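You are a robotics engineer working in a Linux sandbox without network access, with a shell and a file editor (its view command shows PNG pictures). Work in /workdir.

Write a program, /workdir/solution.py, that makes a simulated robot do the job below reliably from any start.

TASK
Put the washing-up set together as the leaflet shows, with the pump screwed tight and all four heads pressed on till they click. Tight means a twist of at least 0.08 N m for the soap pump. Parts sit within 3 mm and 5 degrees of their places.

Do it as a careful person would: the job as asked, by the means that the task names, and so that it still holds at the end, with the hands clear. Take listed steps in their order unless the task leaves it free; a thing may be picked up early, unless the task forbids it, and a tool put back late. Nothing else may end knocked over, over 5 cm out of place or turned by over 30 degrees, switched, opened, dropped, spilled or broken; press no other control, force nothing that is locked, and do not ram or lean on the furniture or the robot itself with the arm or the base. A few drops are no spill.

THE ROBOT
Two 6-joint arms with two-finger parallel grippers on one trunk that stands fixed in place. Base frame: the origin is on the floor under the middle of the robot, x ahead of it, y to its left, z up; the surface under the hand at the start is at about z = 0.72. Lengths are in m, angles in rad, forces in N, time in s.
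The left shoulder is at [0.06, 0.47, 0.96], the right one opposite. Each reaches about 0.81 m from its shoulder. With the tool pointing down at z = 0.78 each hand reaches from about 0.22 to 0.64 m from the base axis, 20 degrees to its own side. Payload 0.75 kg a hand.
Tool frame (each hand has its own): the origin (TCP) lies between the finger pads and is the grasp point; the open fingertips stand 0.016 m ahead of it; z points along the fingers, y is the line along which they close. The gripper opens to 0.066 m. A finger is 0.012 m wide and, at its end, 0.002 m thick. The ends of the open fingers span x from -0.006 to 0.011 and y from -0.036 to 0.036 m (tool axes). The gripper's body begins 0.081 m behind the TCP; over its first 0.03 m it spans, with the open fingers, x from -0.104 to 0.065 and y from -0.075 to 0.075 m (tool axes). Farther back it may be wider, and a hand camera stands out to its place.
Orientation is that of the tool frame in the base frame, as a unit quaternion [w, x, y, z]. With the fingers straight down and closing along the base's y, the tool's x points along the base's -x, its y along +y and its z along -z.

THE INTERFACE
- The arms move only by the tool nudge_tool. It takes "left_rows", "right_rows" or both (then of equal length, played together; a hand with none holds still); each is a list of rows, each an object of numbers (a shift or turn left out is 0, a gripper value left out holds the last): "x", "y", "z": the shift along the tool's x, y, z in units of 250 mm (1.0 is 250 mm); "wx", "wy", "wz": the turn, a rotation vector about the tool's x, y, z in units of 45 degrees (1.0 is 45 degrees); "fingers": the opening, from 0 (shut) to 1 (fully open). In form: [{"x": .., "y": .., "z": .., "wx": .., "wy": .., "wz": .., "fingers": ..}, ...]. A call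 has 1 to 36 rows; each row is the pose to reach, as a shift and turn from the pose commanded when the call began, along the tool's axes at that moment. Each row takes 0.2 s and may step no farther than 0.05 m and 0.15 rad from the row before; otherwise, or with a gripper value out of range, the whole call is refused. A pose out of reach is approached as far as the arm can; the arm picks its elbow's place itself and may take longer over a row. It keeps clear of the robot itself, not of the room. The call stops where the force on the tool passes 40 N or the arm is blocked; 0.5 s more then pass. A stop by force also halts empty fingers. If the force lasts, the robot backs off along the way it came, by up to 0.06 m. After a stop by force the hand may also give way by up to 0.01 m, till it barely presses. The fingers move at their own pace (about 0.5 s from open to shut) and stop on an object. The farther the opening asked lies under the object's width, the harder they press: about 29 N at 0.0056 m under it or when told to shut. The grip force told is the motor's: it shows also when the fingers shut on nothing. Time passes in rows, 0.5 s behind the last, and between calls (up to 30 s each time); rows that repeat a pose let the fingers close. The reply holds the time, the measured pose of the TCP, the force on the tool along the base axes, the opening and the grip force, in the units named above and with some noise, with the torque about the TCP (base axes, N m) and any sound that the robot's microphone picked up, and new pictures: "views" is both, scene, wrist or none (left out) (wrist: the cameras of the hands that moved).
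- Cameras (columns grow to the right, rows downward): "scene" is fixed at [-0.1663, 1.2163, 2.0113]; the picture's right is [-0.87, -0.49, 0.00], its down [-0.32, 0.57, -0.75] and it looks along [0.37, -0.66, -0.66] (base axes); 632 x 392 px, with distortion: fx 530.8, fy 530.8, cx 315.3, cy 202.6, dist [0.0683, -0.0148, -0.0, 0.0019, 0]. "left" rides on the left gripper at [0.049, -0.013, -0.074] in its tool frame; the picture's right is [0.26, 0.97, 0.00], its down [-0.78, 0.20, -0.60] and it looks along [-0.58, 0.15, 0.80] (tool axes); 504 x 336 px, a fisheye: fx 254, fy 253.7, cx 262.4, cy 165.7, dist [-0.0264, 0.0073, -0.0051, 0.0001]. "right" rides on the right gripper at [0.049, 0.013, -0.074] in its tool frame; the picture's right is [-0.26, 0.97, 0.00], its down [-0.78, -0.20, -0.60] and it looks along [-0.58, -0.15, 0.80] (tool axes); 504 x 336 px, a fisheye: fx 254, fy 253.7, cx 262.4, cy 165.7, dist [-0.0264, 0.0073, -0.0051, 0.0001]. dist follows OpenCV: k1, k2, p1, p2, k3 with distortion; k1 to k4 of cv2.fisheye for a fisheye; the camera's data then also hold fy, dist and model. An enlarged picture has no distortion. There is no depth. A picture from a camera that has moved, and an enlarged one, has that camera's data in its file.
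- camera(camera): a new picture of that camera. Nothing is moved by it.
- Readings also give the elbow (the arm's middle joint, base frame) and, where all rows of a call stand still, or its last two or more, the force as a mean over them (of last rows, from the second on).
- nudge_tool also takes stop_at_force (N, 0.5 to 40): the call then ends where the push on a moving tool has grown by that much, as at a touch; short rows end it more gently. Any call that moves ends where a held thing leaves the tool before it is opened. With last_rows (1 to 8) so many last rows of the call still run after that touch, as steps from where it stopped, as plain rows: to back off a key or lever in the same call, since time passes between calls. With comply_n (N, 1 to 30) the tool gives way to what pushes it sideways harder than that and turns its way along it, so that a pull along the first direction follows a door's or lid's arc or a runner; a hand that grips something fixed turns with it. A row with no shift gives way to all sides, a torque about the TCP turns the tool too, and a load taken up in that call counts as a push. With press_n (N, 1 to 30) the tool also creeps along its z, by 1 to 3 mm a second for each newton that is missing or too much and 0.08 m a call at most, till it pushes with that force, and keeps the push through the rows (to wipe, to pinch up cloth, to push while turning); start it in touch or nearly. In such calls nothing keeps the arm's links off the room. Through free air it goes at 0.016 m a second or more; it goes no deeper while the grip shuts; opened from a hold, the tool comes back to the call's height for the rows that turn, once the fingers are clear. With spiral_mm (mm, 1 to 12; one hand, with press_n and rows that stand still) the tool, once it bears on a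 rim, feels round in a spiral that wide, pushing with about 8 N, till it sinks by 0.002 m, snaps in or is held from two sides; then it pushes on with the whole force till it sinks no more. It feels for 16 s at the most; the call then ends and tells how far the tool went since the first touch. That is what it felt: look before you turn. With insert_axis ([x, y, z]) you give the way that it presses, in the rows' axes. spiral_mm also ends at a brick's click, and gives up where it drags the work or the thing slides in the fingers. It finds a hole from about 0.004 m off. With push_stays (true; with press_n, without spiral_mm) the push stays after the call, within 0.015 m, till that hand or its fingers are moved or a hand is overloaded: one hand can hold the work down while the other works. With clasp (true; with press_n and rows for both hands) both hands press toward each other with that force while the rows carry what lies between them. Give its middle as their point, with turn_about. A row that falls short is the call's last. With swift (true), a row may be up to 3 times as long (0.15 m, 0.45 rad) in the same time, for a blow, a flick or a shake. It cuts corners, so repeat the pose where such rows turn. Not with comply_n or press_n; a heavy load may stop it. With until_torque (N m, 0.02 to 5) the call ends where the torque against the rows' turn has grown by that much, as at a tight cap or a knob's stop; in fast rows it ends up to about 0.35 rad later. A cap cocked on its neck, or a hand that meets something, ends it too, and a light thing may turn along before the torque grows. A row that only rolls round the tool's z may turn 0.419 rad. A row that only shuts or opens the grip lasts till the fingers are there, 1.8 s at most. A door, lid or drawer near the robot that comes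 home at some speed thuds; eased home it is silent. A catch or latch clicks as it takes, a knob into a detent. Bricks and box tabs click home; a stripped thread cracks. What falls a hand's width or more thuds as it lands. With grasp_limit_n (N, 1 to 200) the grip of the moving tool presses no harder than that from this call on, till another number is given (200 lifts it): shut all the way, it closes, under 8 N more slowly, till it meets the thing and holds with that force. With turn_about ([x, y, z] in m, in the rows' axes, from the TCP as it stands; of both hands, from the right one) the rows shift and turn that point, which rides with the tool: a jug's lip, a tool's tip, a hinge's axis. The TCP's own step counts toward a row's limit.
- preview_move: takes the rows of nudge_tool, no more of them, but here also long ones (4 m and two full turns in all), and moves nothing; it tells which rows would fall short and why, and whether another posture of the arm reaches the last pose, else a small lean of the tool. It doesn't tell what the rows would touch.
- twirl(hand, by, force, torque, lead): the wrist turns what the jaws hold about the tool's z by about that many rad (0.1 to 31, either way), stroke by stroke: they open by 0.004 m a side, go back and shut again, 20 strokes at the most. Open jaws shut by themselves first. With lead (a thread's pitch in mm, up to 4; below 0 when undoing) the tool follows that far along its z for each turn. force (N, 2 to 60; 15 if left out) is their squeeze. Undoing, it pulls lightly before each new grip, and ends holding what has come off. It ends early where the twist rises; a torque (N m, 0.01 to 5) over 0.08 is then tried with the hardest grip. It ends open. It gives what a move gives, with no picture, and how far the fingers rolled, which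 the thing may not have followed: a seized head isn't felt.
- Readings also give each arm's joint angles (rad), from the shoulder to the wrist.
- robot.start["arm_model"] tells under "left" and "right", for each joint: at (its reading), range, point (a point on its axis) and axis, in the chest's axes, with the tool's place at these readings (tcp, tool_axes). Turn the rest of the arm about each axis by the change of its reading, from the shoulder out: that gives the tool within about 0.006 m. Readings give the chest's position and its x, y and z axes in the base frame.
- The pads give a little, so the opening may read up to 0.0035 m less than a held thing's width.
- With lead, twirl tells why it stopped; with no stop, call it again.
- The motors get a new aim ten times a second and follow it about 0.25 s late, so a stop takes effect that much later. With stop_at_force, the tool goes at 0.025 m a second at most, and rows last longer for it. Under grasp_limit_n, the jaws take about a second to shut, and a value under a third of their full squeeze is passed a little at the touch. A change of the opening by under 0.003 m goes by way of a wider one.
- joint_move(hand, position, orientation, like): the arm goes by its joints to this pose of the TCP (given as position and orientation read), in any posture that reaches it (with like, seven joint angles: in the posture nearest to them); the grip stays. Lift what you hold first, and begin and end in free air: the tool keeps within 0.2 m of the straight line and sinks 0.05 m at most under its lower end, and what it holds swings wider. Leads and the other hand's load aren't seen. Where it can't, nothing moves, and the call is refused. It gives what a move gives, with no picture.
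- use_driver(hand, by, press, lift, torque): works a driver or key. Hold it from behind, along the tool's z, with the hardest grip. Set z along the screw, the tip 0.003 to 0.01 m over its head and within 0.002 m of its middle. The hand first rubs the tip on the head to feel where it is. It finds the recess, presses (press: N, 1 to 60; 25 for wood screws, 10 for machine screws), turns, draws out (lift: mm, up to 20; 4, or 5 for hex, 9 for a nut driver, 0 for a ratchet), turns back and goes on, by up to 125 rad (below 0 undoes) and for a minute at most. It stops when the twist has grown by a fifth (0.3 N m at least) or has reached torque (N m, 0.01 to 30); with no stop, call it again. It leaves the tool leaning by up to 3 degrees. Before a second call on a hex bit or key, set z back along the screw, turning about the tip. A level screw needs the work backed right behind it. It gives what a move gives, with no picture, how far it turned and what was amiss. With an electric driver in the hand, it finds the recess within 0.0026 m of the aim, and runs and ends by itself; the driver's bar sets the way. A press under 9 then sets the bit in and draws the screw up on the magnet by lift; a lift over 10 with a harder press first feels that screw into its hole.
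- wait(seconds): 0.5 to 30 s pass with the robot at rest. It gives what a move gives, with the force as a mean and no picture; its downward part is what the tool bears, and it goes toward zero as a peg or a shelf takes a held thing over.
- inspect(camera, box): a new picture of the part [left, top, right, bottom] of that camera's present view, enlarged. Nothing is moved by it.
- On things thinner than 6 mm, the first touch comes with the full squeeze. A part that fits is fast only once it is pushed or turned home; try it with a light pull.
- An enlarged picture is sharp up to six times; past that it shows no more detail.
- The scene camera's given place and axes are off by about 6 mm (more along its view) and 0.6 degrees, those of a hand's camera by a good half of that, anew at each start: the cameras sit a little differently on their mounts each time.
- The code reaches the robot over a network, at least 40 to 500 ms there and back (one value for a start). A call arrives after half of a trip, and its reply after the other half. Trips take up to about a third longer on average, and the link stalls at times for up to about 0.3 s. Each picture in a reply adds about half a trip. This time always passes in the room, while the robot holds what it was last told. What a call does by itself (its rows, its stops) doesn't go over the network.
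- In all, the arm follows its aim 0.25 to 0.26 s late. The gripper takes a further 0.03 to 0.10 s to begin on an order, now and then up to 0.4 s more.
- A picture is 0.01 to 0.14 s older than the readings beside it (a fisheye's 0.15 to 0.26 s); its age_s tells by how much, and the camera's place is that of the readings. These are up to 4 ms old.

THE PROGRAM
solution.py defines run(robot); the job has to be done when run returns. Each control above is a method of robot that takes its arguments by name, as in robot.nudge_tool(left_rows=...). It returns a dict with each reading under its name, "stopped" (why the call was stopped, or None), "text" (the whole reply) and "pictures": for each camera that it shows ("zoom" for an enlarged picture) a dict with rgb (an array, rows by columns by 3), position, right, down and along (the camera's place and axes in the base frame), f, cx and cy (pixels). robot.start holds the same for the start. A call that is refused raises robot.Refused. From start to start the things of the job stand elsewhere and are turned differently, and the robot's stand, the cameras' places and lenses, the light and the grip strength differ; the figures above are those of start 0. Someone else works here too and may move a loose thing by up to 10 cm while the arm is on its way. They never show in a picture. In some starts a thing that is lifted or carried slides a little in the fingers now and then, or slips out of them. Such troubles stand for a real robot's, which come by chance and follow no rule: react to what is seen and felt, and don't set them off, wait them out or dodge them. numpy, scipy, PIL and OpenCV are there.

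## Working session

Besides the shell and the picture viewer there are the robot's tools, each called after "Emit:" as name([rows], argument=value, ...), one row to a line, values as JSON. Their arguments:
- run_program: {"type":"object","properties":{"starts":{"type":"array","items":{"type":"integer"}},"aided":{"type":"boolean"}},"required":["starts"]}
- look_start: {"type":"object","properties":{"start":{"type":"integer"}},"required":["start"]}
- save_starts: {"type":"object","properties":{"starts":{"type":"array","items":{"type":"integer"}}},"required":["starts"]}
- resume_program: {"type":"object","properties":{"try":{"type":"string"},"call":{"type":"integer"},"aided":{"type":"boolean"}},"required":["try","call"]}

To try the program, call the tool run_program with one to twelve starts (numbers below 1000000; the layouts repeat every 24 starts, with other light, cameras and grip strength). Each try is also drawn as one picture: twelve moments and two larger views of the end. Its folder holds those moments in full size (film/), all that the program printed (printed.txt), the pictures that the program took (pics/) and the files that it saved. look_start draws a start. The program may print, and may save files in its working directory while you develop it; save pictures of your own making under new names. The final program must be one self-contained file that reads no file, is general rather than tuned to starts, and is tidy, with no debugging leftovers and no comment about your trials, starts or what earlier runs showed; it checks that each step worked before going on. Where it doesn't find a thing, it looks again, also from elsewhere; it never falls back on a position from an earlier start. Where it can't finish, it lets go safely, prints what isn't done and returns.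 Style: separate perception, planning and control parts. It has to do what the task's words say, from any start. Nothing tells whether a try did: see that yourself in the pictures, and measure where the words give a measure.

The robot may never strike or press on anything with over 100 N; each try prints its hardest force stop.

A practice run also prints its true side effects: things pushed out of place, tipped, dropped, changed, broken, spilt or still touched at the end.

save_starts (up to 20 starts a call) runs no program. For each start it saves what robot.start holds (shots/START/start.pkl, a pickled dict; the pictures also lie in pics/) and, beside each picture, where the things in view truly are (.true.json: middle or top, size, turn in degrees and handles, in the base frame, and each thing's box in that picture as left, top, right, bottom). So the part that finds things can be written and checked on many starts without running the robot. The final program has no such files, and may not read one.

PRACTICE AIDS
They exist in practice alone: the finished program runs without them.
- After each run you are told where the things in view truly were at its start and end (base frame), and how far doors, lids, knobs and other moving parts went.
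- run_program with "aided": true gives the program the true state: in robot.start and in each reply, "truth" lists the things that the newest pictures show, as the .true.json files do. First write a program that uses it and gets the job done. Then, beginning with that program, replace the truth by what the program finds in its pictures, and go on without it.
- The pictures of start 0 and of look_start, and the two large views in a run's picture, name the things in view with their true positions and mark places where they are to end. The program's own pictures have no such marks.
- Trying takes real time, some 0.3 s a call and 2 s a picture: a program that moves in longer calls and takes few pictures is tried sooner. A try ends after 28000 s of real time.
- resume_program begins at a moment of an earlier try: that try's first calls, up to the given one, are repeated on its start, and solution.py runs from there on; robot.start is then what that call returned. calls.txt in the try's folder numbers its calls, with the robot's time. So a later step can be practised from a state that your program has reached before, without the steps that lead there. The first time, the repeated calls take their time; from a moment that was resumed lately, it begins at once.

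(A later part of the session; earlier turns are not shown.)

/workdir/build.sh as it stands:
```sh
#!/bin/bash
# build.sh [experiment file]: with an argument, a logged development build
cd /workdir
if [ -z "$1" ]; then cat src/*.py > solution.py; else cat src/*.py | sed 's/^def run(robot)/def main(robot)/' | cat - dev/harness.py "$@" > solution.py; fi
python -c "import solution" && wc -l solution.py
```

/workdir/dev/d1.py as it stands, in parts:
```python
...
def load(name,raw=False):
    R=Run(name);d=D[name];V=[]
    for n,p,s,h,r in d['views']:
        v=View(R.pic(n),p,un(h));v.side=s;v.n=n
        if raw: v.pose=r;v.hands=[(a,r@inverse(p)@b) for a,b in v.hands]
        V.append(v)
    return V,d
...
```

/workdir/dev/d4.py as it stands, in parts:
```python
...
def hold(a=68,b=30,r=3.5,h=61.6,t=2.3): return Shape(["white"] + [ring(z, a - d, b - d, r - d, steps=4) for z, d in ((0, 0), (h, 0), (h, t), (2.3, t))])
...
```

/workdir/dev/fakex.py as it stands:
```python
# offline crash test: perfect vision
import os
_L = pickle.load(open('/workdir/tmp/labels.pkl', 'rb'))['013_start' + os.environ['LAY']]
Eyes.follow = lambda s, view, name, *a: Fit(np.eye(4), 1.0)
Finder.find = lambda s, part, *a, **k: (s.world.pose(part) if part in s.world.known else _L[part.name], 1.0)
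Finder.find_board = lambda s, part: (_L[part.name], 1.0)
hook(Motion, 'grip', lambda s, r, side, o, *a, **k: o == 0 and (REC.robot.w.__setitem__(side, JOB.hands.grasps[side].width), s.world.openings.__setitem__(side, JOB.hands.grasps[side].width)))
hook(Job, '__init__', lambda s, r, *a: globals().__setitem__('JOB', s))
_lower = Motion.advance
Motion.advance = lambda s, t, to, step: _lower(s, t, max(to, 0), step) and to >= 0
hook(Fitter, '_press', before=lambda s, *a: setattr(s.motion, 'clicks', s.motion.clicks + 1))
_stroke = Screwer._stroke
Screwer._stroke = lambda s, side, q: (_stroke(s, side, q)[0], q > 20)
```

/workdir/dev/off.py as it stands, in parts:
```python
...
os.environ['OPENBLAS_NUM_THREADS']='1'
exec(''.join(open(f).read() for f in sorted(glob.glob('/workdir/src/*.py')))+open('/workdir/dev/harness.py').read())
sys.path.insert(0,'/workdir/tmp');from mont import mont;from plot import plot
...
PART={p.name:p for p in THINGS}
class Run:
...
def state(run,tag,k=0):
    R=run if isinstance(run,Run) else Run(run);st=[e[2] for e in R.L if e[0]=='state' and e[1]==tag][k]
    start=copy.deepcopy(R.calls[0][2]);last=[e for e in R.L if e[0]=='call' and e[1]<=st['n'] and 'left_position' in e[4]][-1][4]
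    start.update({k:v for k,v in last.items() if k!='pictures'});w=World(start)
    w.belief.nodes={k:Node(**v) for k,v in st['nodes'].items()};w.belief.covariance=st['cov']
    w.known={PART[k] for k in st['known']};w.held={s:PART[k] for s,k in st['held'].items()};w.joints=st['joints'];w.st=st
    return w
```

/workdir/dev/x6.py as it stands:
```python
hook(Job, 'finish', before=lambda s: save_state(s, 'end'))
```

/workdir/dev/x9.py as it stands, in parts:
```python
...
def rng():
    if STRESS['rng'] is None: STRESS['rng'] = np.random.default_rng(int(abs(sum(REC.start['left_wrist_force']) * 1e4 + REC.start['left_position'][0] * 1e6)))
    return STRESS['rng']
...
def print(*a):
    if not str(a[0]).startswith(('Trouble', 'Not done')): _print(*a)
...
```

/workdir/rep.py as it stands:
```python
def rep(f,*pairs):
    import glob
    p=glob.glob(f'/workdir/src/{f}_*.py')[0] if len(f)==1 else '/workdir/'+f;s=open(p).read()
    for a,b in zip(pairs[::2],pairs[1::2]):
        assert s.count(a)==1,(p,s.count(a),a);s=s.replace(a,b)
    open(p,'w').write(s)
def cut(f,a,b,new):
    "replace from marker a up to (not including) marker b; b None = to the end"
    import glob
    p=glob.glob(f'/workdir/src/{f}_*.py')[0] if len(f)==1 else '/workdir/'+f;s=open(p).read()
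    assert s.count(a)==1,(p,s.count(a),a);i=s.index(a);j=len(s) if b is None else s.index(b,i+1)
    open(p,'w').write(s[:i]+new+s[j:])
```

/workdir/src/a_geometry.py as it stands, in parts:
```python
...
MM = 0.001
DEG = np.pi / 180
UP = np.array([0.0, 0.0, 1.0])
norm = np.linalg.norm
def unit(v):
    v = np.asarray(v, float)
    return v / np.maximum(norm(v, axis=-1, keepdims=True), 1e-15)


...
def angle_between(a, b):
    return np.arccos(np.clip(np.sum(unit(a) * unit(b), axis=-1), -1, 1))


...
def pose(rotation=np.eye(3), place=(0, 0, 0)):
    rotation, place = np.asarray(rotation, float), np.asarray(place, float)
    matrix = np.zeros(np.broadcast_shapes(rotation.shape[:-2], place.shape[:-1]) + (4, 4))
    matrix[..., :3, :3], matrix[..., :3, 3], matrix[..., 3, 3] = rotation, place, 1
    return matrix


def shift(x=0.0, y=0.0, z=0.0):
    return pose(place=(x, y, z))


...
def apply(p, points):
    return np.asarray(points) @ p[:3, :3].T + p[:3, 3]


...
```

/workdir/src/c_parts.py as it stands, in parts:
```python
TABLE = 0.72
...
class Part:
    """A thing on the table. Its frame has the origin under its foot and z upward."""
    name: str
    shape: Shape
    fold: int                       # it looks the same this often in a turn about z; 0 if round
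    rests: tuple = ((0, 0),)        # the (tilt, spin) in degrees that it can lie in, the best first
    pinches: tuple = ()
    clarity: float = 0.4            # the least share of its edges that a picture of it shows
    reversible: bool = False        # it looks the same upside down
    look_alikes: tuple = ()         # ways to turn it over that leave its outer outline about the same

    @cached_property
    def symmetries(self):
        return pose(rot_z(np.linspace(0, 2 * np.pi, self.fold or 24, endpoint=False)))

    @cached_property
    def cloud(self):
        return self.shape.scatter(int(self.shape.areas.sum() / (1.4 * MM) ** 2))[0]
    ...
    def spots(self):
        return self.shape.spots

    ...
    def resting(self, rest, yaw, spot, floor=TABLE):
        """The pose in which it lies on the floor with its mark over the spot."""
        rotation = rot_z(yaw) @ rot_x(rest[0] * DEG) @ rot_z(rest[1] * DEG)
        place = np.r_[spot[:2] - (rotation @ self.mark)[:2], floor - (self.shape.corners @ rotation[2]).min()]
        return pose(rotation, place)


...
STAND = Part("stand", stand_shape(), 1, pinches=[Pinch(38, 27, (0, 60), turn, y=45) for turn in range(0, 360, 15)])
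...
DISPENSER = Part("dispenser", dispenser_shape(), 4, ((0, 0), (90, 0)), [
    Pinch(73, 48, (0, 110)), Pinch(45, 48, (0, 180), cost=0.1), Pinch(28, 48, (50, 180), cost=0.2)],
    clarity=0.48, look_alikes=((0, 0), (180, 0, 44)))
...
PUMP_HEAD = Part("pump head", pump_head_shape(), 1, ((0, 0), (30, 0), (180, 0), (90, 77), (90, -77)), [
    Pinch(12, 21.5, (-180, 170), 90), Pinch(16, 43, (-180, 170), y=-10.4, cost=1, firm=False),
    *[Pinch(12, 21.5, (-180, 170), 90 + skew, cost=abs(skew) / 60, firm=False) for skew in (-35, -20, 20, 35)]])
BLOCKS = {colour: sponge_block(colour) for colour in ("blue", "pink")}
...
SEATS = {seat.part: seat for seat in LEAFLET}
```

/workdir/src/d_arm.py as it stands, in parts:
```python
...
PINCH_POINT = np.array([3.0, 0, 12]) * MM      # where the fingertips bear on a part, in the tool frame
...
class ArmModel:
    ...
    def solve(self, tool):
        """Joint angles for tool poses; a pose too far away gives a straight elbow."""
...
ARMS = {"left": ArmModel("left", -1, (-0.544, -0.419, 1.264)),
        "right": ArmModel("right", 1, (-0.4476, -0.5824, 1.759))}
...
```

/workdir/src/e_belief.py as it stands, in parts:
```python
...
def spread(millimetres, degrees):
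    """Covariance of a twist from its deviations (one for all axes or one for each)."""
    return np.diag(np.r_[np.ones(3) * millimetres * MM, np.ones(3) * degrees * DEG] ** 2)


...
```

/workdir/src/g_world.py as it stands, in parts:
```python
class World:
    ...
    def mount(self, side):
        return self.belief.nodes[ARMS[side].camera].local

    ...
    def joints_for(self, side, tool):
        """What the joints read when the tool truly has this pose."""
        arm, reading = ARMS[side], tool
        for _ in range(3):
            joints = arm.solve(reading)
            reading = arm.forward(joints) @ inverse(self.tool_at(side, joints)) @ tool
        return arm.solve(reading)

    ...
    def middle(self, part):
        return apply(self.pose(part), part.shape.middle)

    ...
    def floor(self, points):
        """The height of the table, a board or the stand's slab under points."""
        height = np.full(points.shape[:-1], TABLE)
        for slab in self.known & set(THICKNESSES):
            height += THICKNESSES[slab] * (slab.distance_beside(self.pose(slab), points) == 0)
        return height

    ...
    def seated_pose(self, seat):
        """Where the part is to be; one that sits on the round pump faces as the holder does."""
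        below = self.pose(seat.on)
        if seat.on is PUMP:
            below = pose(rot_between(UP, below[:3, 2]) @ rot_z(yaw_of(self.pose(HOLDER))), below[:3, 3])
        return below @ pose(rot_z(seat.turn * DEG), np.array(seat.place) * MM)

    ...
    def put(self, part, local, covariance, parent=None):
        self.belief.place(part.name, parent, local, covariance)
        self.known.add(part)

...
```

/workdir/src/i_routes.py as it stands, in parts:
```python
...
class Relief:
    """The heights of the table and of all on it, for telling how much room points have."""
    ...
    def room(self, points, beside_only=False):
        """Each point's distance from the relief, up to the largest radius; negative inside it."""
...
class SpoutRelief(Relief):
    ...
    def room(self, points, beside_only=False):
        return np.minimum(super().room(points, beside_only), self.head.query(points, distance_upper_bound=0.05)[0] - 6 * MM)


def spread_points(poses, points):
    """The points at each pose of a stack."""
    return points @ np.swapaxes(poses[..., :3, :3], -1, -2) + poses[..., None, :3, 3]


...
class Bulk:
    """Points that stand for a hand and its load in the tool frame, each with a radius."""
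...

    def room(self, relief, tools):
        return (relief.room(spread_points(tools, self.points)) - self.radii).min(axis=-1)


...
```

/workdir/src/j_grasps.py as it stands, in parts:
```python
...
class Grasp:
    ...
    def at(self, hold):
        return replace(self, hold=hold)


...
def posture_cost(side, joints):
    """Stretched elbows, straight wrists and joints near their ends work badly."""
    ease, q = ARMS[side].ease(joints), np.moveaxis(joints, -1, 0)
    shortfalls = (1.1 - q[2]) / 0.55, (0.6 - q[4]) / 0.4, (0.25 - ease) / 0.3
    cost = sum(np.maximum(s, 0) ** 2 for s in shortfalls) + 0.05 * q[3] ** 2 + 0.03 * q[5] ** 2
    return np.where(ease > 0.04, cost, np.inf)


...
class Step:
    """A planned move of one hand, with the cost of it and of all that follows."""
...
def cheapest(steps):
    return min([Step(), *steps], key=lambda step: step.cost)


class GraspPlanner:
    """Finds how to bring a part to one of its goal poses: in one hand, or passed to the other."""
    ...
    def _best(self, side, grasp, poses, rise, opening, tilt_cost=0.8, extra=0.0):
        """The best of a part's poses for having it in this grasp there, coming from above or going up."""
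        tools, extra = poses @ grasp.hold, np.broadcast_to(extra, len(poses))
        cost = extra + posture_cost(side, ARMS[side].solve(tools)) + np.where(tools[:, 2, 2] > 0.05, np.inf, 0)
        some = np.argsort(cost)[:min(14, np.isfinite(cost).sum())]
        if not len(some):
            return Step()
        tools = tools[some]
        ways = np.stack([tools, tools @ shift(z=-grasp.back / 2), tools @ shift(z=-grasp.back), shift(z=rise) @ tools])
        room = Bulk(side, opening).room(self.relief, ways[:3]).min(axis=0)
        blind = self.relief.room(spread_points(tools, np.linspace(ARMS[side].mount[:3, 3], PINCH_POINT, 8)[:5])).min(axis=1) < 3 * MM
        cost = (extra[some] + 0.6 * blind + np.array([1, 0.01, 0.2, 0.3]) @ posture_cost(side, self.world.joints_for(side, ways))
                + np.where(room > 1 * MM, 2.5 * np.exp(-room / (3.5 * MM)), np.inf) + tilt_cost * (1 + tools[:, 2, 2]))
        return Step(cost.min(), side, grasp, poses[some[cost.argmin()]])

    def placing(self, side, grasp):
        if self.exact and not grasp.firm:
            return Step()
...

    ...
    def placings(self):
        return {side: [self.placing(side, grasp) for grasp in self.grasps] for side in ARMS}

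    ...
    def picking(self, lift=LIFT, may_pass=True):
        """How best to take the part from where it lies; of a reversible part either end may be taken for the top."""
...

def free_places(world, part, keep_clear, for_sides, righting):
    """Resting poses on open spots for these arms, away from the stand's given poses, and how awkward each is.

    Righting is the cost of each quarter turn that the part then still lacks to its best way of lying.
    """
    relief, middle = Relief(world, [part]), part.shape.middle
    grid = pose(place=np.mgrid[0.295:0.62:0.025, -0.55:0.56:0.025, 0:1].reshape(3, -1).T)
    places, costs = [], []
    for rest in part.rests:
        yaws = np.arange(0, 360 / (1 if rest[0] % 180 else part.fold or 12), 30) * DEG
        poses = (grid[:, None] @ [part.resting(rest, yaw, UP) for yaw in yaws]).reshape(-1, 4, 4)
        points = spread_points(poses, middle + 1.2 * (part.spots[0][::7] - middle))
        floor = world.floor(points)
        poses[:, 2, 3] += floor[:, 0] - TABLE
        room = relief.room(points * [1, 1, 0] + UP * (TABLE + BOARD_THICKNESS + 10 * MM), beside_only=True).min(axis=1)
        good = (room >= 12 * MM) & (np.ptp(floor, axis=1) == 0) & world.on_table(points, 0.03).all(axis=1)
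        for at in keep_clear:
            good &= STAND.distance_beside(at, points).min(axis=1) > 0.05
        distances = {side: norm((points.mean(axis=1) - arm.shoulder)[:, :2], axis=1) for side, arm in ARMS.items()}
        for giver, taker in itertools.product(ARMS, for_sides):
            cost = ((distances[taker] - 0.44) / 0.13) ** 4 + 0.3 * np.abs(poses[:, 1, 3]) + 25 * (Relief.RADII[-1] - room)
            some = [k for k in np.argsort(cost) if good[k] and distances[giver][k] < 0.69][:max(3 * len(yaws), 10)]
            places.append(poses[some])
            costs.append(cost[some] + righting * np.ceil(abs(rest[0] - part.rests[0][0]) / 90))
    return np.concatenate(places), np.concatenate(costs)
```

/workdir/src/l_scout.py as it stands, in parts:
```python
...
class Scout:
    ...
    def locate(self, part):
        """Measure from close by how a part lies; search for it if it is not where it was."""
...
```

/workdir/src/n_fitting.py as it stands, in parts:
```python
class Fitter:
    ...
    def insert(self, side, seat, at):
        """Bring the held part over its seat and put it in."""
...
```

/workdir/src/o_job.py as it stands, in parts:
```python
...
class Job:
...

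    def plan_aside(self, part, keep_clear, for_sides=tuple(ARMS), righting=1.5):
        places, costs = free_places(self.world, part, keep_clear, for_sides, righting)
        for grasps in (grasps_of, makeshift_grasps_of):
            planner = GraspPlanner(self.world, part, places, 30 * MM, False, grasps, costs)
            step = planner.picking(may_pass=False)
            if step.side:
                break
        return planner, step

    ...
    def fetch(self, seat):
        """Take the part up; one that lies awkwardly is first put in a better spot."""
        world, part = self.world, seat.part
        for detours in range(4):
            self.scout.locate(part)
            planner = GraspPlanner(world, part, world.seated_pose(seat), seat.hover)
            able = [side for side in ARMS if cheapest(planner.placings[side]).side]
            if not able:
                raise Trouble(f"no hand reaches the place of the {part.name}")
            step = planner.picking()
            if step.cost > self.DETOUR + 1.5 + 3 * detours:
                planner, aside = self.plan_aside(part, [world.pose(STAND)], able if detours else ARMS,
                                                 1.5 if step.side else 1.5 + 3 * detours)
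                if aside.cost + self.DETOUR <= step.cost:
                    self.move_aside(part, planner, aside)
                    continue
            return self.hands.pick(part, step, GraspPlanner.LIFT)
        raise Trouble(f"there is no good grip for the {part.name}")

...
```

```bash
cd /workdir && cat > dev/i2.py <<'E'
# simulated fetch from random resting poses: RUN tag count
import sys; sys.path.insert(0,'/workdir/dev')
from off import *
class J(Job):
    def __init__(s,w): s.world=w
R=Run(sys.argv[1]); rng=np.random.default_rng(1)
for tag in sys.argv[3:]:
  seat=SEATS[PART[tag]]; part=seat.part
  rests=list(part.rests)+[(180,0)]*(part is DISPENSER)
  for rest in rests:
   for k in range(int(sys.argv[2])):
    w=state(R,tag); j=J(w); out=[]; rel=Relief(w,[part])
    while True:
        spot=np.array([rng.uniform(.3,.62),rng.uniform(-.4,.4),0]); at=part.resting(rest,rng.uniform(0,6.3),spot,w.floor(spot))
        pts=apply(at,part.spots[0])
        if np.ptp(w.floor(pts))==0 and rel.room(pts*[1,1,0]+UP*.74,True).min()>.01: break
    w.put(part,at,spread(1,1)); ok=False
    for detours in range(4):
        planner=GraspPlanner(w,part,w.seated_pose(seat),seat.hover); able=[s for s in ARMS if cheapest(planner.placings[s]).side]
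        step=planner.picking(); out.append(f'{step.cost:.1f}')
        if step.cost>3.5+3*detours:
            p,aside=j.plan_aside(part,[w.pose(STAND)],able if detours else ARMS,1.5 if step.side else 1.5+3*detours)
            if aside.cost+2<=step.cost:
                if not aside.side: break
                pl=p.placing(aside.side,aside.grasp); out.append(f'>{angle_between(pl.at[:3,2],UP)/DEG:.0f}'); w.put(part,pl.at,spread(1,1)); continue
        ok=True; break
    print(tag,rest,(spot[:2]*100).round(),' '.join(out),'' if ok else 'FAIL',flush=True)
E
(python dev/i2.py 036_start52 4 "pump head" > tmp/o1.txt &  python dev/i2.py 036_start52 3 holder dispenser "divider 1" > tmp/o2.txt; wait); cat tmp/o1.txt tmp/o2.txt
```

```text
Still running in the background as job /tmp/bash_jobs.1000/48444bd601f9 (pid 11627).
```

```bash
cd /workdir && cat tmp/o1.txt tmp/o2.txt
```

```text
pump head (0, 0) [46. 36.] 0.8 
pump head (0, 0) [ 60. -15.] 1.3 
pump head (0, 0) [56. -7.] inf >0 0.6 
pump head (0, 0) [31. 20.] 1.1 
pump head (30, 0) [ 37. -19.] 0.7 
pump head (30, 0) [39. -1.] inf >0 0.8 
pump head (30, 0) [61. 18.] 1.2 
pump head (30, 0) [ 49. -19.] 0.6 
pump head (180, 0) [46.  1.] inf >180 inf >180 inf >180 inf >180 FAIL
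pump head (180, 0) [35. 26.] inf >180 inf >180 inf >180 inf >180 FAIL
pump head (180, 0) [ 55. -25.] inf >180 inf >180 inf >180 inf >180 FAIL
pump head (180, 0) [ 36. -33.] inf >180 inf >180 inf >180 inf >180 FAIL
pump head (90, 77) [58. 30.] inf >90 inf >90 inf >90 inf >90 FAIL
pump head (90, 77) [ 39. -39.] inf >90 inf >90 inf >0 0.6 
pump head (90, 77) [53. 27.] inf >90 inf >0 1.0 
pump head (90, 77) [37. 11.] inf >90 inf >90 inf >90 inf >90 FAIL
pump head (90, -77) [59. -6.] inf >90 inf >90 inf >0 0.6 
pump head (90, -77) [31. 14.] inf >90 inf >0 1.0 
pump head (90, -77) [38. 21.] inf >90 inf >0 1.0 
pump head (90, -77) [ 57. -35.] inf >90 inf >90 inf >90 inf >90 FAIL
holder (0, 0) [ 60. -15.] inf >0 0.1 
holder (0, 0) [56. -7.] inf >0 0.2 
holder (0, 0) [31. 20.] 0.4 
holder (90, 0) [61. 18.] inf >0 0.1 
holder (90, 0) [ 49. -19.] inf >0 0.1 
holder (90, 0) [59. -6.] inf >0 0.3 
holder (90, 180) [ 30. -19.] inf >0 inf >0 0.3 
holder (90, 180) [ 62. -21.] inf FAIL
holder (90, 180) [ 40. -15.] inf >0 0.1 
holder (180, 0) [61. 22.] 2.8 
holder (180, 0) [61. -8.] inf FAIL
holder (180, 0) [57. -9.] 2.9 
dispenser (0, 0) [40. -8.] 0.1 
dispenser (0, 0) [36. 39.] 0.4 
dispenser (0, 0) [42.  0.] 0.4 
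dispenser (90, 0) [46. 38.] 1.9 
dispenser (90, 0) [54. -5.] 2.7 
dispenser (90, 0) [ 62. -19.] 2.3 
dispenser (180, 0) [ 44. -10.] 1.8 
dispenser (180, 0) [ 34. -22.] 1.8 
dispenser (180, 0) [58. 19.] 1.8 
divider 1 (90, 0) [55.  2.] inf FAIL
divider 1 (90, 0) [ 53. -18.] 4.0 
divider 1 (90, 0) [47. -4.] inf >90 3.8 
divider 1 (0, 0) [61. 24.] 1.8 
divider 1 (0, 0) [57. 35.] 0.1 
divider 1 (0, 0) [ 34. -11.] 0.2 
```

```bash
cd /workdir && python - <<'E'
from rep import *
rep('c','''    look_alikes: tuple = ()  ''','''    topples: tuple = ()             # more (tilt, spin), from which it falls onto its foot when it is let go
    look_alikes: tuple = ()  ''',
'''for skew in (-35, -20, 20, 35)]])''','''for skew in (-35, -20, 20, 35)]],
    topples=((60, 0), (80, 0), (28, 90), (28, -90)))''')
rep('j','''    for rest in part.rests:
        yaws''','''    for rest in part.rests + part.topples:
        awkward = 1.0 if rest in part.topples else righting * np.ceil(abs(rest[0] - part.rests[0][0]) / 90)
        yaws''','''cost[some] + righting * np.ceil(abs(rest[0] - part.rests[0][0]) / 90))''','''cost[some] + awkward)''')
import json,glob
from collections import defaultdict
T=defaultdict(list)
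for k in range(20):
    for f in glob.glob(f'/workdir/shots/{k}/pics/000_scene.true.json'):
        for t in json.load(open(f))['things']: T[t['name']].append(t.get('tilt'))
for n,v in T.items(): print(n,v)
E
timeout 550 python dev/i2.py 036_start52 3 "pump head"
```

```text
stone sink stand [0, 0, 0, 0, 0, 0, 0, 0, 0, 0, 0, 0, 0, 0, 0, 0, 0, 0, 0, 0]
white sponge holder [0, 7, 0, 6, 0, 0, 6, 0, 0, 6, 5, 7, 0, 14, 0, 4, 0, 0, 0, 0]
green divider [4, 4, 4, 4, 4, 4, 4, 4, 4, 4, 4, 4, 4, 4, 4, 4, 4, 4, 4, 4, 4, 4, 4, 4, 4, 4, 4, 4, 4, 4, 4, 4, 4, 4, 4, 4, 4, 4, 4, 4]
green soap dispenser [90, 0, 10, 0, 0, 0, 0, 0, 0, 0, 74, 90, 90, 0, 0, 0, 0, 0, 0, 90]
pink sponge block [0, 0, 0, 90, 0, 0, 0, 0, 0, 0, 90, 0, 0, 0, 0, 0, 0, 90, 0, 0]
blue scouring block [0, 90, 0, 90, 0, 90, 0, 0, 90, 90, 0, 0, 0, 0, 90, 0, 0, 0, 0, 0]
teal tipped brush handle [0, 0, 0, 0, 0, 0, 0, 0, 0, 0, 0, 0, 0, 0, 0, 0, 0, 0, 0, 0]
orange tipped brush handle [0, 0, 0, 0, 0, 0, 0, 0, 0, 0, 0, 0, 0, 0, 0, 0, 0, 0, 0, 0]
purple tipped brush handle [0, 0, 0, 0, 0, 0, 0, 0, 0, 0, 0, 0, 0, 0, 0, 0, 0, 0, 0, 0]
soap pump [76, 88, 90, 88, 90, 90, 90, 90, 90, 90, 90, 88, 90, 90, 96, 90, 90, 88, 88, 90]
pump head [0, 0, 29, 0, 0, 0, 0, 29, 0, 0, 0, 0, 0, 0, 0, 0, 0, 30, 0, 0]
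teal bottle brush head [0, 0, 0, 0, 90, 0, 0, 0, 0, 0, 0, 0, 0, 90, 0, 0, 0, 0, 90, 0]
orange pot brush head [0, 0, 180, 0, 0, 0, 0, 0, 0, 0, 0, 0, 0, 0, 0, 0, 0, 180, 0, 0]
purple sponge head [91, 0, 0, 0, 0, 0, 0, 180, 0, 0, 0, 0, 0, 0, 0, 0, 0, 91, 91, 0]
beech drying board [0, 0, 0, 0, 0, 0, 0, 0, 0, 0, 0]
walnut drying board [0, 0, 0, 0, 0, 0, 0, 0, 0]
pump head (0, 0) [46. 36.] 0.8 
pump head (0, 0) [ 60. -15.] 1.3 
pump head (0, 0) [56. -7.] inf >0 0.6 
pump head (30, 0) [31. 20.] 0.9 
pump head (30, 0) [ 37. -19.] 0.7 
pump head (30, 0) [39. -1.] inf >0 0.8 
pump head (180, 0) [61. 18.] inf FAIL
pump head (180, 0) [55.  9.] inf >180 inf >180 inf >180 inf >180 FAIL
pump head (180, 0) [ 49. -19.] inf >180 inf >180 inf >180 inf >180 FAIL
pump head (90, 77) [46.  1.] inf >80 1.5 
pump head (90, 77) [35. 26.] inf >80 1.5 
pump head (90, 77) [ 55. -25.] inf >80 2.8 
pump head (90, -77) [ 36. -33.] inf >80 1.8 
pump head (90, -77) [58. 30.] inf >28 2.0 
pump head (90, -77) [ 39. -39.] inf >80 1.8 
```

```bash
cd /workdir && python - <<'E'
from rep import *
rep('j','''        distances = {side: norm((points.mean(axis=1) - arm.shoulder)[:, :2], axis=1) for side, arm in ARMS.items()}
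''','''        outward = {side: (points.mean(axis=1) - arm.shoulder)[:, :2] for side, arm in ARMS.items()}
        distances = {side: norm(outward[side], axis=1) for side in ARMS}
''','''            some = [k for k in np.argsort(cost) if good[k]''','''            if part.topples and rest[0] == 180:     # it can be tipped over only from behind
                cost += 2 + 2 * np.sum(poses[:, :2, 1] * unit(outward[taker]), axis=1)
            some = [k for k in np.argsort(cost) if good[k]''')
E
sed -i 's/for rest in rests:/for rest in [r for r in rests if str(r[0]) in os.environ.get("T",str(r[0])).split(",")]:/' dev/i2.py; T=180 timeout 550 python dev/i2.py 036_start52 8 "pump head"
```

```text
pump head (180, 0) [46. 36.] inf >180 inf >180 inf >180 inf >180 FAIL
pump head (180, 0) [ 60. -15.] inf >180 inf >180 inf >180 inf >180 FAIL
pump head (180, 0) [56. -7.] inf >180 inf >180 inf >180 inf >180 FAIL
pump head (180, 0) [31. 20.] inf >180 inf >180 inf >180 inf >180 FAIL
pump head (180, 0) [ 45. -29.] inf >80 inf >80 2.7 
pump head (180, 0) [ 37. -19.] inf >180 inf >180 inf >180 inf >180 FAIL
pump head (180, 0) [39. -1.] inf >80 3.2 
pump head (180, 0) [61. 18.] inf FAIL
```

```bash
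cd /workdir && cat > tmp/t.py <<'E'
import sys; sys.path.insert(0,'/workdir/dev')
from off import *
w=state('036_start52','pump head'); part=PUMP_HEAD
spot=np.array([.36,.36,0]); 
for yaw in (70,250):
  at=part.resting((180,0),yaw*DEG,spot,w.floor(spot)); w.put(part,at,spread(1,1)); print('y axis',at[:3,1].round(2))
  places,costs=free_places(w,part,[w.pose(STAND)],ARMS,5)
  for G in (grasps_of,makeshift_grasps_of):
    p=GraspPlanner(w,part,places,.03,False,G,costs); out=[]
    for g in p.grasps:
        st=p._best('left',g,at[None],.04,g.opening)
        if st.cost<np.inf:
            pl=p.placing('left',g); out.append((round(angle_between((at@g.hold)[:3,2],-UP)/DEG),g.hold[:3,2].round(1).tolist(),round(float(st.cost),1),round(float(pl.cost),1),round(angle_between(pl.at[:3,2],UP)/DEG) if pl.side else None))
    print(len(out),sorted(out)[-8:])
E
python tmp/t.py
```

```text
y axis [ 0.94 -0.34  0.  ]
28 [(30, [-0.3, 0.4, 0.9], 2.1, inf, 90), (30, [-0.3, 0.4, 0.9], 2.5, inf, 90), (30, [-0.2, -0.5, 0.9], 1.5, inf, 80), (30, [-0.2, 0.5, 0.9], 2.6, 12.0, 180), (30, [-0.0, -0.5, 0.9], 1.5, inf, 80), (40, [-0.4, -0.5, 0.8], 2.6, inf, 80), (50, [-0.4, -0.6, 0.6], 2.8, inf, 80), (50, [0.4, -0.6, 0.6], 2.9, inf, 80)]
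78 [(30, [-0.2, 0.5, 0.9], 2.9, 11.5, 180), (30, [-0.0, -0.5, 0.9], 0.9, inf, 80), (30, [0.2, -0.5, 0.9], 1.7, inf, 80), (40, [-0.4, -0.5, 0.8], 2.0, inf, 80), (40, [-0.4, -0.5, 0.8], 2.0, inf, 80), (40, [-0.4, 0.5, 0.8], 2.3, inf, 90), (50, [-0.4, -0.6, 0.6], 2.3, inf, 80), (50, [0.4, -0.6, 0.6], 2.6, inf, 80)]
y axis [-0.94  0.34  0.  ]
23 [(30, [0.2, -0.5, 0.9], 2.5, inf, 80), (30, [0.2, 0.5, 0.9], 1.5, 12.0, 180), (30, [0.3, -0.4, 0.9], 2.0, inf, 80), (30, [0.3, -0.4, 0.9], 2.5, inf, 80), (30, [0.3, 0.4, 0.9], 1.5, inf, 90), (30, [0.3, 0.4, 0.9], 2.2, inf, 90), (40, [0.4, 0.5, 0.8], 2.6, inf, 90), (50, [0.4, 0.6, 0.6], 2.9, inf, 90)]
70 [(30, [0.3, -0.4, 0.9], 1.9, inf, 80), (30, [0.3, 0.4, 0.9], 0.9, inf, 90), (30, [0.3, 0.4, 0.9], 1.7, inf, 90), (40, [0.2, 0.6, 0.8], 2.0, inf, 90), (40, [0.4, -0.5, 0.8], 2.3, inf, 80), (40, [0.4, 0.5, 0.8], 2.0, inf, 90), (40, [0.4, 0.5, 0.8], 2.1, inf, 90), (50, [0.4, 0.6, 0.6], 2.4, inf, 90)]
```

```bash
cd /workdir && python - <<'E'
from rep import *
rep('c','topples=((60, 0), (80, 0),','topples=((65, 0), (87, 0),')
cut('j','''        tools, extra = poses @ grasp.hold, np.broadcast_to''','''        return Step(cost.min(), side''','''        tools, extra, bulk = poses @ grasp.hold, np.broadcast_to(extra, len(poses)), Bulk(side, opening)
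        possible = (tools[:, 2, 2] < 0.05) & (bulk.bottom(tools) > TABLE + 1 * MM)
        cost = np.where(possible, extra + posture_cost(side, ARMS[side].solve(tools)), np.inf)
        some = np.argsort(cost)[:min(14, np.isfinite(cost).sum())]
        if not len(some):
            return Step()
        tools = tools[some]
        ways = np.stack([tools, tools @ shift(z=-grasp.back / 2), tools @ shift(z=-grasp.back), shift(z=rise) @ tools])
        room = bulk.room(self.relief, ways[:3]).min(axis=0)
        sight = np.linspace(ARMS[side].mount[:3, 3], PINCH_POINT, 8)[:5]
        blind = self.relief.room(spread_points(tools, sight)).min(axis=1) < 3 * MM
        cost = (extra[some] + np.array([1, 0.01, 0.2, 0.3]) @ posture_cost(side, self.world.joints_for(side, ways))
                + np.where(room > 1 * MM, 2.5 * np.exp(-room / (3.5 * MM)), np.inf)
                + tilt_cost * (1 + tools[:, 2, 2]) + 0.6 * blind)
''')
rep('i','''    def room(self, relief, tools):
''','''    def bottom(self, tools):
        return tools[:, 2, 3] + (tools[:, 2, :3] @ self.points.T - self.radii).min(axis=1)

    def room(self, relief, tools):
''')
E
T=180 timeout 550 python dev/i2.py 036_start52 8 "pump head" > tmp/o1.txt & T=90,180 timeout 550 python dev/i2.py 036_start52 4 holder > tmp/o2.txt; wait; cat tmp/o[12].txt
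```

```text
pump head (180, 0) [46. 36.] inf >87 inf >87 1.9 
pump head (180, 0) [ 60. -15.] inf >180 inf >180 inf >180 inf >180 FAIL
pump head (180, 0) [56. -7.] inf >180 inf >87 inf >87 2.5 
pump head (180, 0) [31. 20.] inf >180 inf >180 inf >180 inf >180 FAIL
pump head (180, 0) [ 45. -29.] inf >87 inf >87 2.5 
pump head (180, 0) [ 37. -19.] inf >180 inf >180 inf >180 inf >180 FAIL
pump head (180, 0) [39. -1.] inf >87 3.9 
pump head (180, 0) [61. 18.] inf >87 inf >87 1.9 
holder (90, 0) [ 60. -15.] inf FAIL
holder (90, 0) [56. -7.] inf >0 0.1 
holder (90, 0) [31. 20.] inf >0 0.3 
holder (90, 0) [61. 18.] inf >0 0.1 
holder (90, 180) [ 49. -19.] inf >0 0.3 
holder (90, 180) [59. -6.] inf >0 0.1 
holder (90, 180) [ 30. -19.] inf >0 inf >0 0.3 
holder (90, 180) [ 62. -21.] inf FAIL
holder (180, 0) [ 40. -15.] 2.6 
holder (180, 0) [61. 22.] 2.8 
holder (180, 0) [61. -8.] inf >180 2.5 
holder (180, 0) [57. -9.] 2.9 
```

```bash
cd /workdir && cat > tmp/t.py <<'E'
import sys; sys.path.insert(0,'/workdir/dev')
from off import *
w=state('036_start52','pump head'); part=PUMP_HEAD
places,costs=free_places(w,part,[w.pose(STAND)],ARMS,5)
for x in (.42,.5,.58):
 spot=np.array([x,.45,0]); out=[]
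 for yaw in range(0,360,45):
  at=part.resting((180,0),yaw*DEG,spot,w.floor(spot)); w.put(part,at,spread(1,1))
  p=GraspPlanner(w,part,places,.03,False,grasps_of,costs); st=p.picking(may_pass=False)
  out.append((round(np.arctan2(-at[1,1],-at[0,1])/DEG),round(float(st.cost),1),round(angle_between((at@st.grasp.hold)[:3,2],-UP)/DEG) if st.side else None))
 print(x,out)
pl=p.placing(st.side,st.grasp); print(pl.at.round(2))
E
python tmp/t.py
```

```text
0.42 [(90, 3.8, 30), (135, 3.8, 30), (180, 3.8, 30), (-135, 3.8, 30), (-90, 3.8, 30), (-45, 4.9, 30), (0, 5.1, 30), (45, 4.7, 50)]
0.5 [(90, 3.8, 30), (135, 3.9, 30), (180, 3.9, 30), (-135, 3.8, 30), (-90, 3.9, 30), (-45, 4.3, 50), (0, 5.4, 50), (45, 3.8, 30)]
0.58 [(90, 4.6, 30), (135, 12.0, 0), (180, 12.3, 0), (-135, 4.8, 30), (-90, 3.9, 30), (-45, 4.2, 50), (0, 5.0, 50), (45, 3.9, 30)]
[[ 0.87  0.03 -0.5   0.35]
 [-0.5   0.05 -0.86  0.19]
 [ 0.    1.    0.05  0.75]
 [ 0.    0.    0.    1.  ]]
```

```bash
cd /workdir && python - <<'E'
from rep import *
rep('j','''        outward = {side: (points.mean(axis=1) - arm.shoulder)[:, :2] for side, arm in ARMS.items()}
        distances = {side: norm(outward[side], axis=1) for side in ARMS}
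''','''        distances = {side: norm((points.mean(axis=1) - arm.shoulder)[:, :2], axis=1) for side, arm in ARMS.items()}
''','''            if part.topples and rest[0] == 180:     # it can be tipped over only from behind
                cost += 2 + 2 * np.sum(poses[:, :2, 1] * unit(outward[taker]), axis=1)
''','')
E
sed -i 's/w.put(part,pl.at,spread(1,1)); continue/out.append(str((pl.at[:2,3]*100).round())); w.put(part,part.resting((0,0),1.,pl.at[:3,3],w.floor(pl.at[:3,3])) if part.topples and pl.at[2,2]>.02 else pl.at,spread(1,1)); continue/' dev/i2.py
T=180 timeout 550 python dev/i2.py 036_start52 8 "pump head" > tmp/o1.txt & T=180,90 timeout 550 python dev/i2.py 036_start36 4 "pump head" > tmp/o2.txt; wait; cat tmp/o[12].txt
```

```text
pump head (180, 0) [46. 36.] inf >87 [35. 19.] 0.9 
pump head (180, 0) [ 60. -15.] inf >180 [ 36. -15.] inf >180 [ 37. -15.] inf >180 [ 37. -15.] inf >180 [ 37. -15.] FAIL
pump head (180, 0) [56. -7.] inf >180 [ 37. -15.] inf >180 [ 37. -15.] inf >180 [ 37. -15.] inf >180 [ 37. -15.] FAIL
pump head (180, 0) [31. 20.] inf >180 [37. 18.] inf >180 [37. 18.] inf >180 [37. 18.] inf >180 [37. 18.] FAIL
pump head (180, 0) [ 45. -29.] inf >87 [ 40. -11.] 0.7 
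pump head (180, 0) [ 37. -19.] inf >180 [ 37. -15.] inf >180 [ 37. -15.] inf >180 [ 37. -15.] inf >180 [ 37. -15.] FAIL
pump head (180, 0) [39. -1.] inf >87 [ 38. -15.] 0.7 
pump head (180, 0) [61. 18.] inf >87 [35. 19.] 0.9 
pump head (180, 0) [46. 36.] inf >180 [40. 12.] inf >87 [46. 34.] 1.2 
pump head (180, 0) [ 60. -15.] inf >180 [ 39. -18.] inf >87 [ 38. -18.] 0.7 
pump head (180, 0) [56. -7.] inf >180 [ 37. -18.] inf >87 [ 41. -17.] 0.7 
pump head (180, 0) [41. 23.] inf >180 [39. 12.] inf >180 [40. 12.] inf >87 [46. 34.] 1.2 
pump head (90, 77) [ 37. -19.] inf >90 [ 40. -16.] inf >28 [ 38. -17.] 0.7 
pump head (90, 77) [61. 18.] inf >0 [49. 35.] 1.1 
pump head (90, 77) [ 39. -27.] inf >90 [ 40. -16.] inf >28 [ 38. -17.] 0.7 
pump head (90, 77) [ 49. -19.] inf >90 [ 40. -16.] inf >28 [ 38. -17.] 0.7 
pump head (90, -77) [46.  1.] inf >28 [48. 36.] 0.9 
pump head (90, -77) [35. 26.] inf >90 [40. 11.] inf >28 [48. 36.] 0.9 
pump head (90, -77) [ 55. -25.] inf >90 [ 41. -17.] inf >87 [ 39. -19.] 0.7 
pump head (90, -77) [ 36. -33.] inf >90 [ 41. -17.] inf >87 [ 39. -19.] 0.7 
```

```bash
cd /workdir && python - <<'E'
from rep import *
rep('j','keep_clear, for_sides, righting):','keep_clear, for_sides, tried):',
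'''    Righting is the cost of each quarter turn that the part then still lacks to its best way of lying.
''','''    The more spots have been tried in vain, the more it matters to turn the part the right way up.
''','''        awkward = 1.0 if rest in part.topples else righting * np.ceil(abs(rest[0] - part.rests[0][0]) / 90)
''','''        quarter_turns = np.ceil(abs(rest[0] - part.rests[0][0]) / 90)
        awkward = 1.0 if rest in part.topples else quarter_turns * (1.5 + 3 * len(tried))
''','''            some = [k for k in np.argsort(cost) if good[k]''','''            cost += sum(2 * (norm(poses[:, :3, 3] - spot, axis=1) < 0.12) for spot in tried)
            some = [k for k in np.argsort(cost) if good[k]''')
rep('o','for_sides=tuple(ARMS), righting=1.5):','for_sides=tuple(ARMS), tried=()):','keep_clear, for_sides, righting)','keep_clear, for_sides, tried)',
'''able if detours else ARMS,
                                                 1.5 if step.side else 1.5 + 3 * detours)''','''able if detours else ARMS, spots[1:])''',
'''        world, part = self.world, seat.part
        for detours in range(4):
            self.scout.locate(part)
''','''        world, part, spots = self.world, seat.part, []
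        for detours in range(5):
            self.scout.locate(part)
            spots.append(world.middle(part))
''')
rep('dev/i2.py','1.5 if step.side else 1.5+3*detours','spots[1:]','''    for detours in range(4):
''','''    spots=[]
    for detours in range(5):
        spots.append(w.middle(part))
''')
E
T=180 timeout 550 python dev/i2.py 036_start52 8 "pump head" > tmp/o1.txt & T=90 timeout 550 python dev/i2.py 036_start36 10 "divider 1" > tmp/o2.txt; wait; cat tmp/o[12].txt
```

```text
pump head (180, 0) [46. 36.] inf >87 [35. 19.] 0.9 
pump head (180, 0) [ 60. -15.] inf >180 [ 36. -15.] inf >180 [ 46. -25.] inf >180 [ 57. -40.] inf >87 [ 46. -56.] inf >0 [ 50. -12.] FAIL
pump head (180, 0) [56. -7.] inf >180 [ 37. -15.] inf >180 [ 47. -23.] inf >87 [ 46. -56.] inf >0 [ 57. -39.] 0.9 
pump head (180, 0) [31. 20.] inf >180 [37. 18.] inf >87 [46. 25.] 0.8 
pump head (180, 0) [ 45. -29.] inf >87 [ 40. -11.] 0.7 
pump head (180, 0) [ 37. -19.] inf >180 [ 37. -15.] inf >180 [ 47. -23.] inf >87 [ 46. -56.] inf >0 [ 57. -39.] 0.9 
pump head (180, 0) [39. -1.] inf >87 [ 38. -15.] 0.7 
pump head (180, 0) [61. 18.] inf >87 [35. 19.] 0.9 
divider 1 (90, 0) [ 60. -15.] 4.6 
divider 1 (90, 0) [56. -7.] inf FAIL
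divider 1 (90, 0) [ 37. -19.] 3.9 
divider 1 (90, 0) [61. 18.] inf >90 [40. 37.] 4.0 
divider 1 (90, 0) [ 39. -27.] 3.9 
divider 1 (90, 0) [ 49. -19.] 3.9 
divider 1 (90, 0) [46.  1.] inf >90 [42. 36.] 3.9 
divider 1 (90, 0) [35. 26.] inf FAIL
divider 1 (90, 0) [ 36. -33.] 4.1 
divider 1 (90, 0) [ 39. -39.] 4.1 
```

```bash
cd /workdir && export LAY=10; ./build.sh dev/hooks.py dev/fakex.py dev/x6.py && python dev/fake.py $LAY 2>&1 | tail -5 | cut -c1-200; ./build.sh dev/hooks.py dev/x6.py; python dev/h8.py 035_start28 368
```

```text
3064 solution.py
The holder sits 2.9 mm and 0.0 degrees from its place.
The blue block sits 2.3 mm and 0.2 degrees from its place.
The washing-up set is put together.
calls 1406 real 86 in calls 0 cpu 127 MB 202
3051 solution.py
368 dispenser 4 Finder 0.25 err [  7. 437. -65.] tilt 83/155 4s
368 dispenser 4 TumbleFinder 0.48 err [3. 1. 1.] tilt 155/155 10s
```

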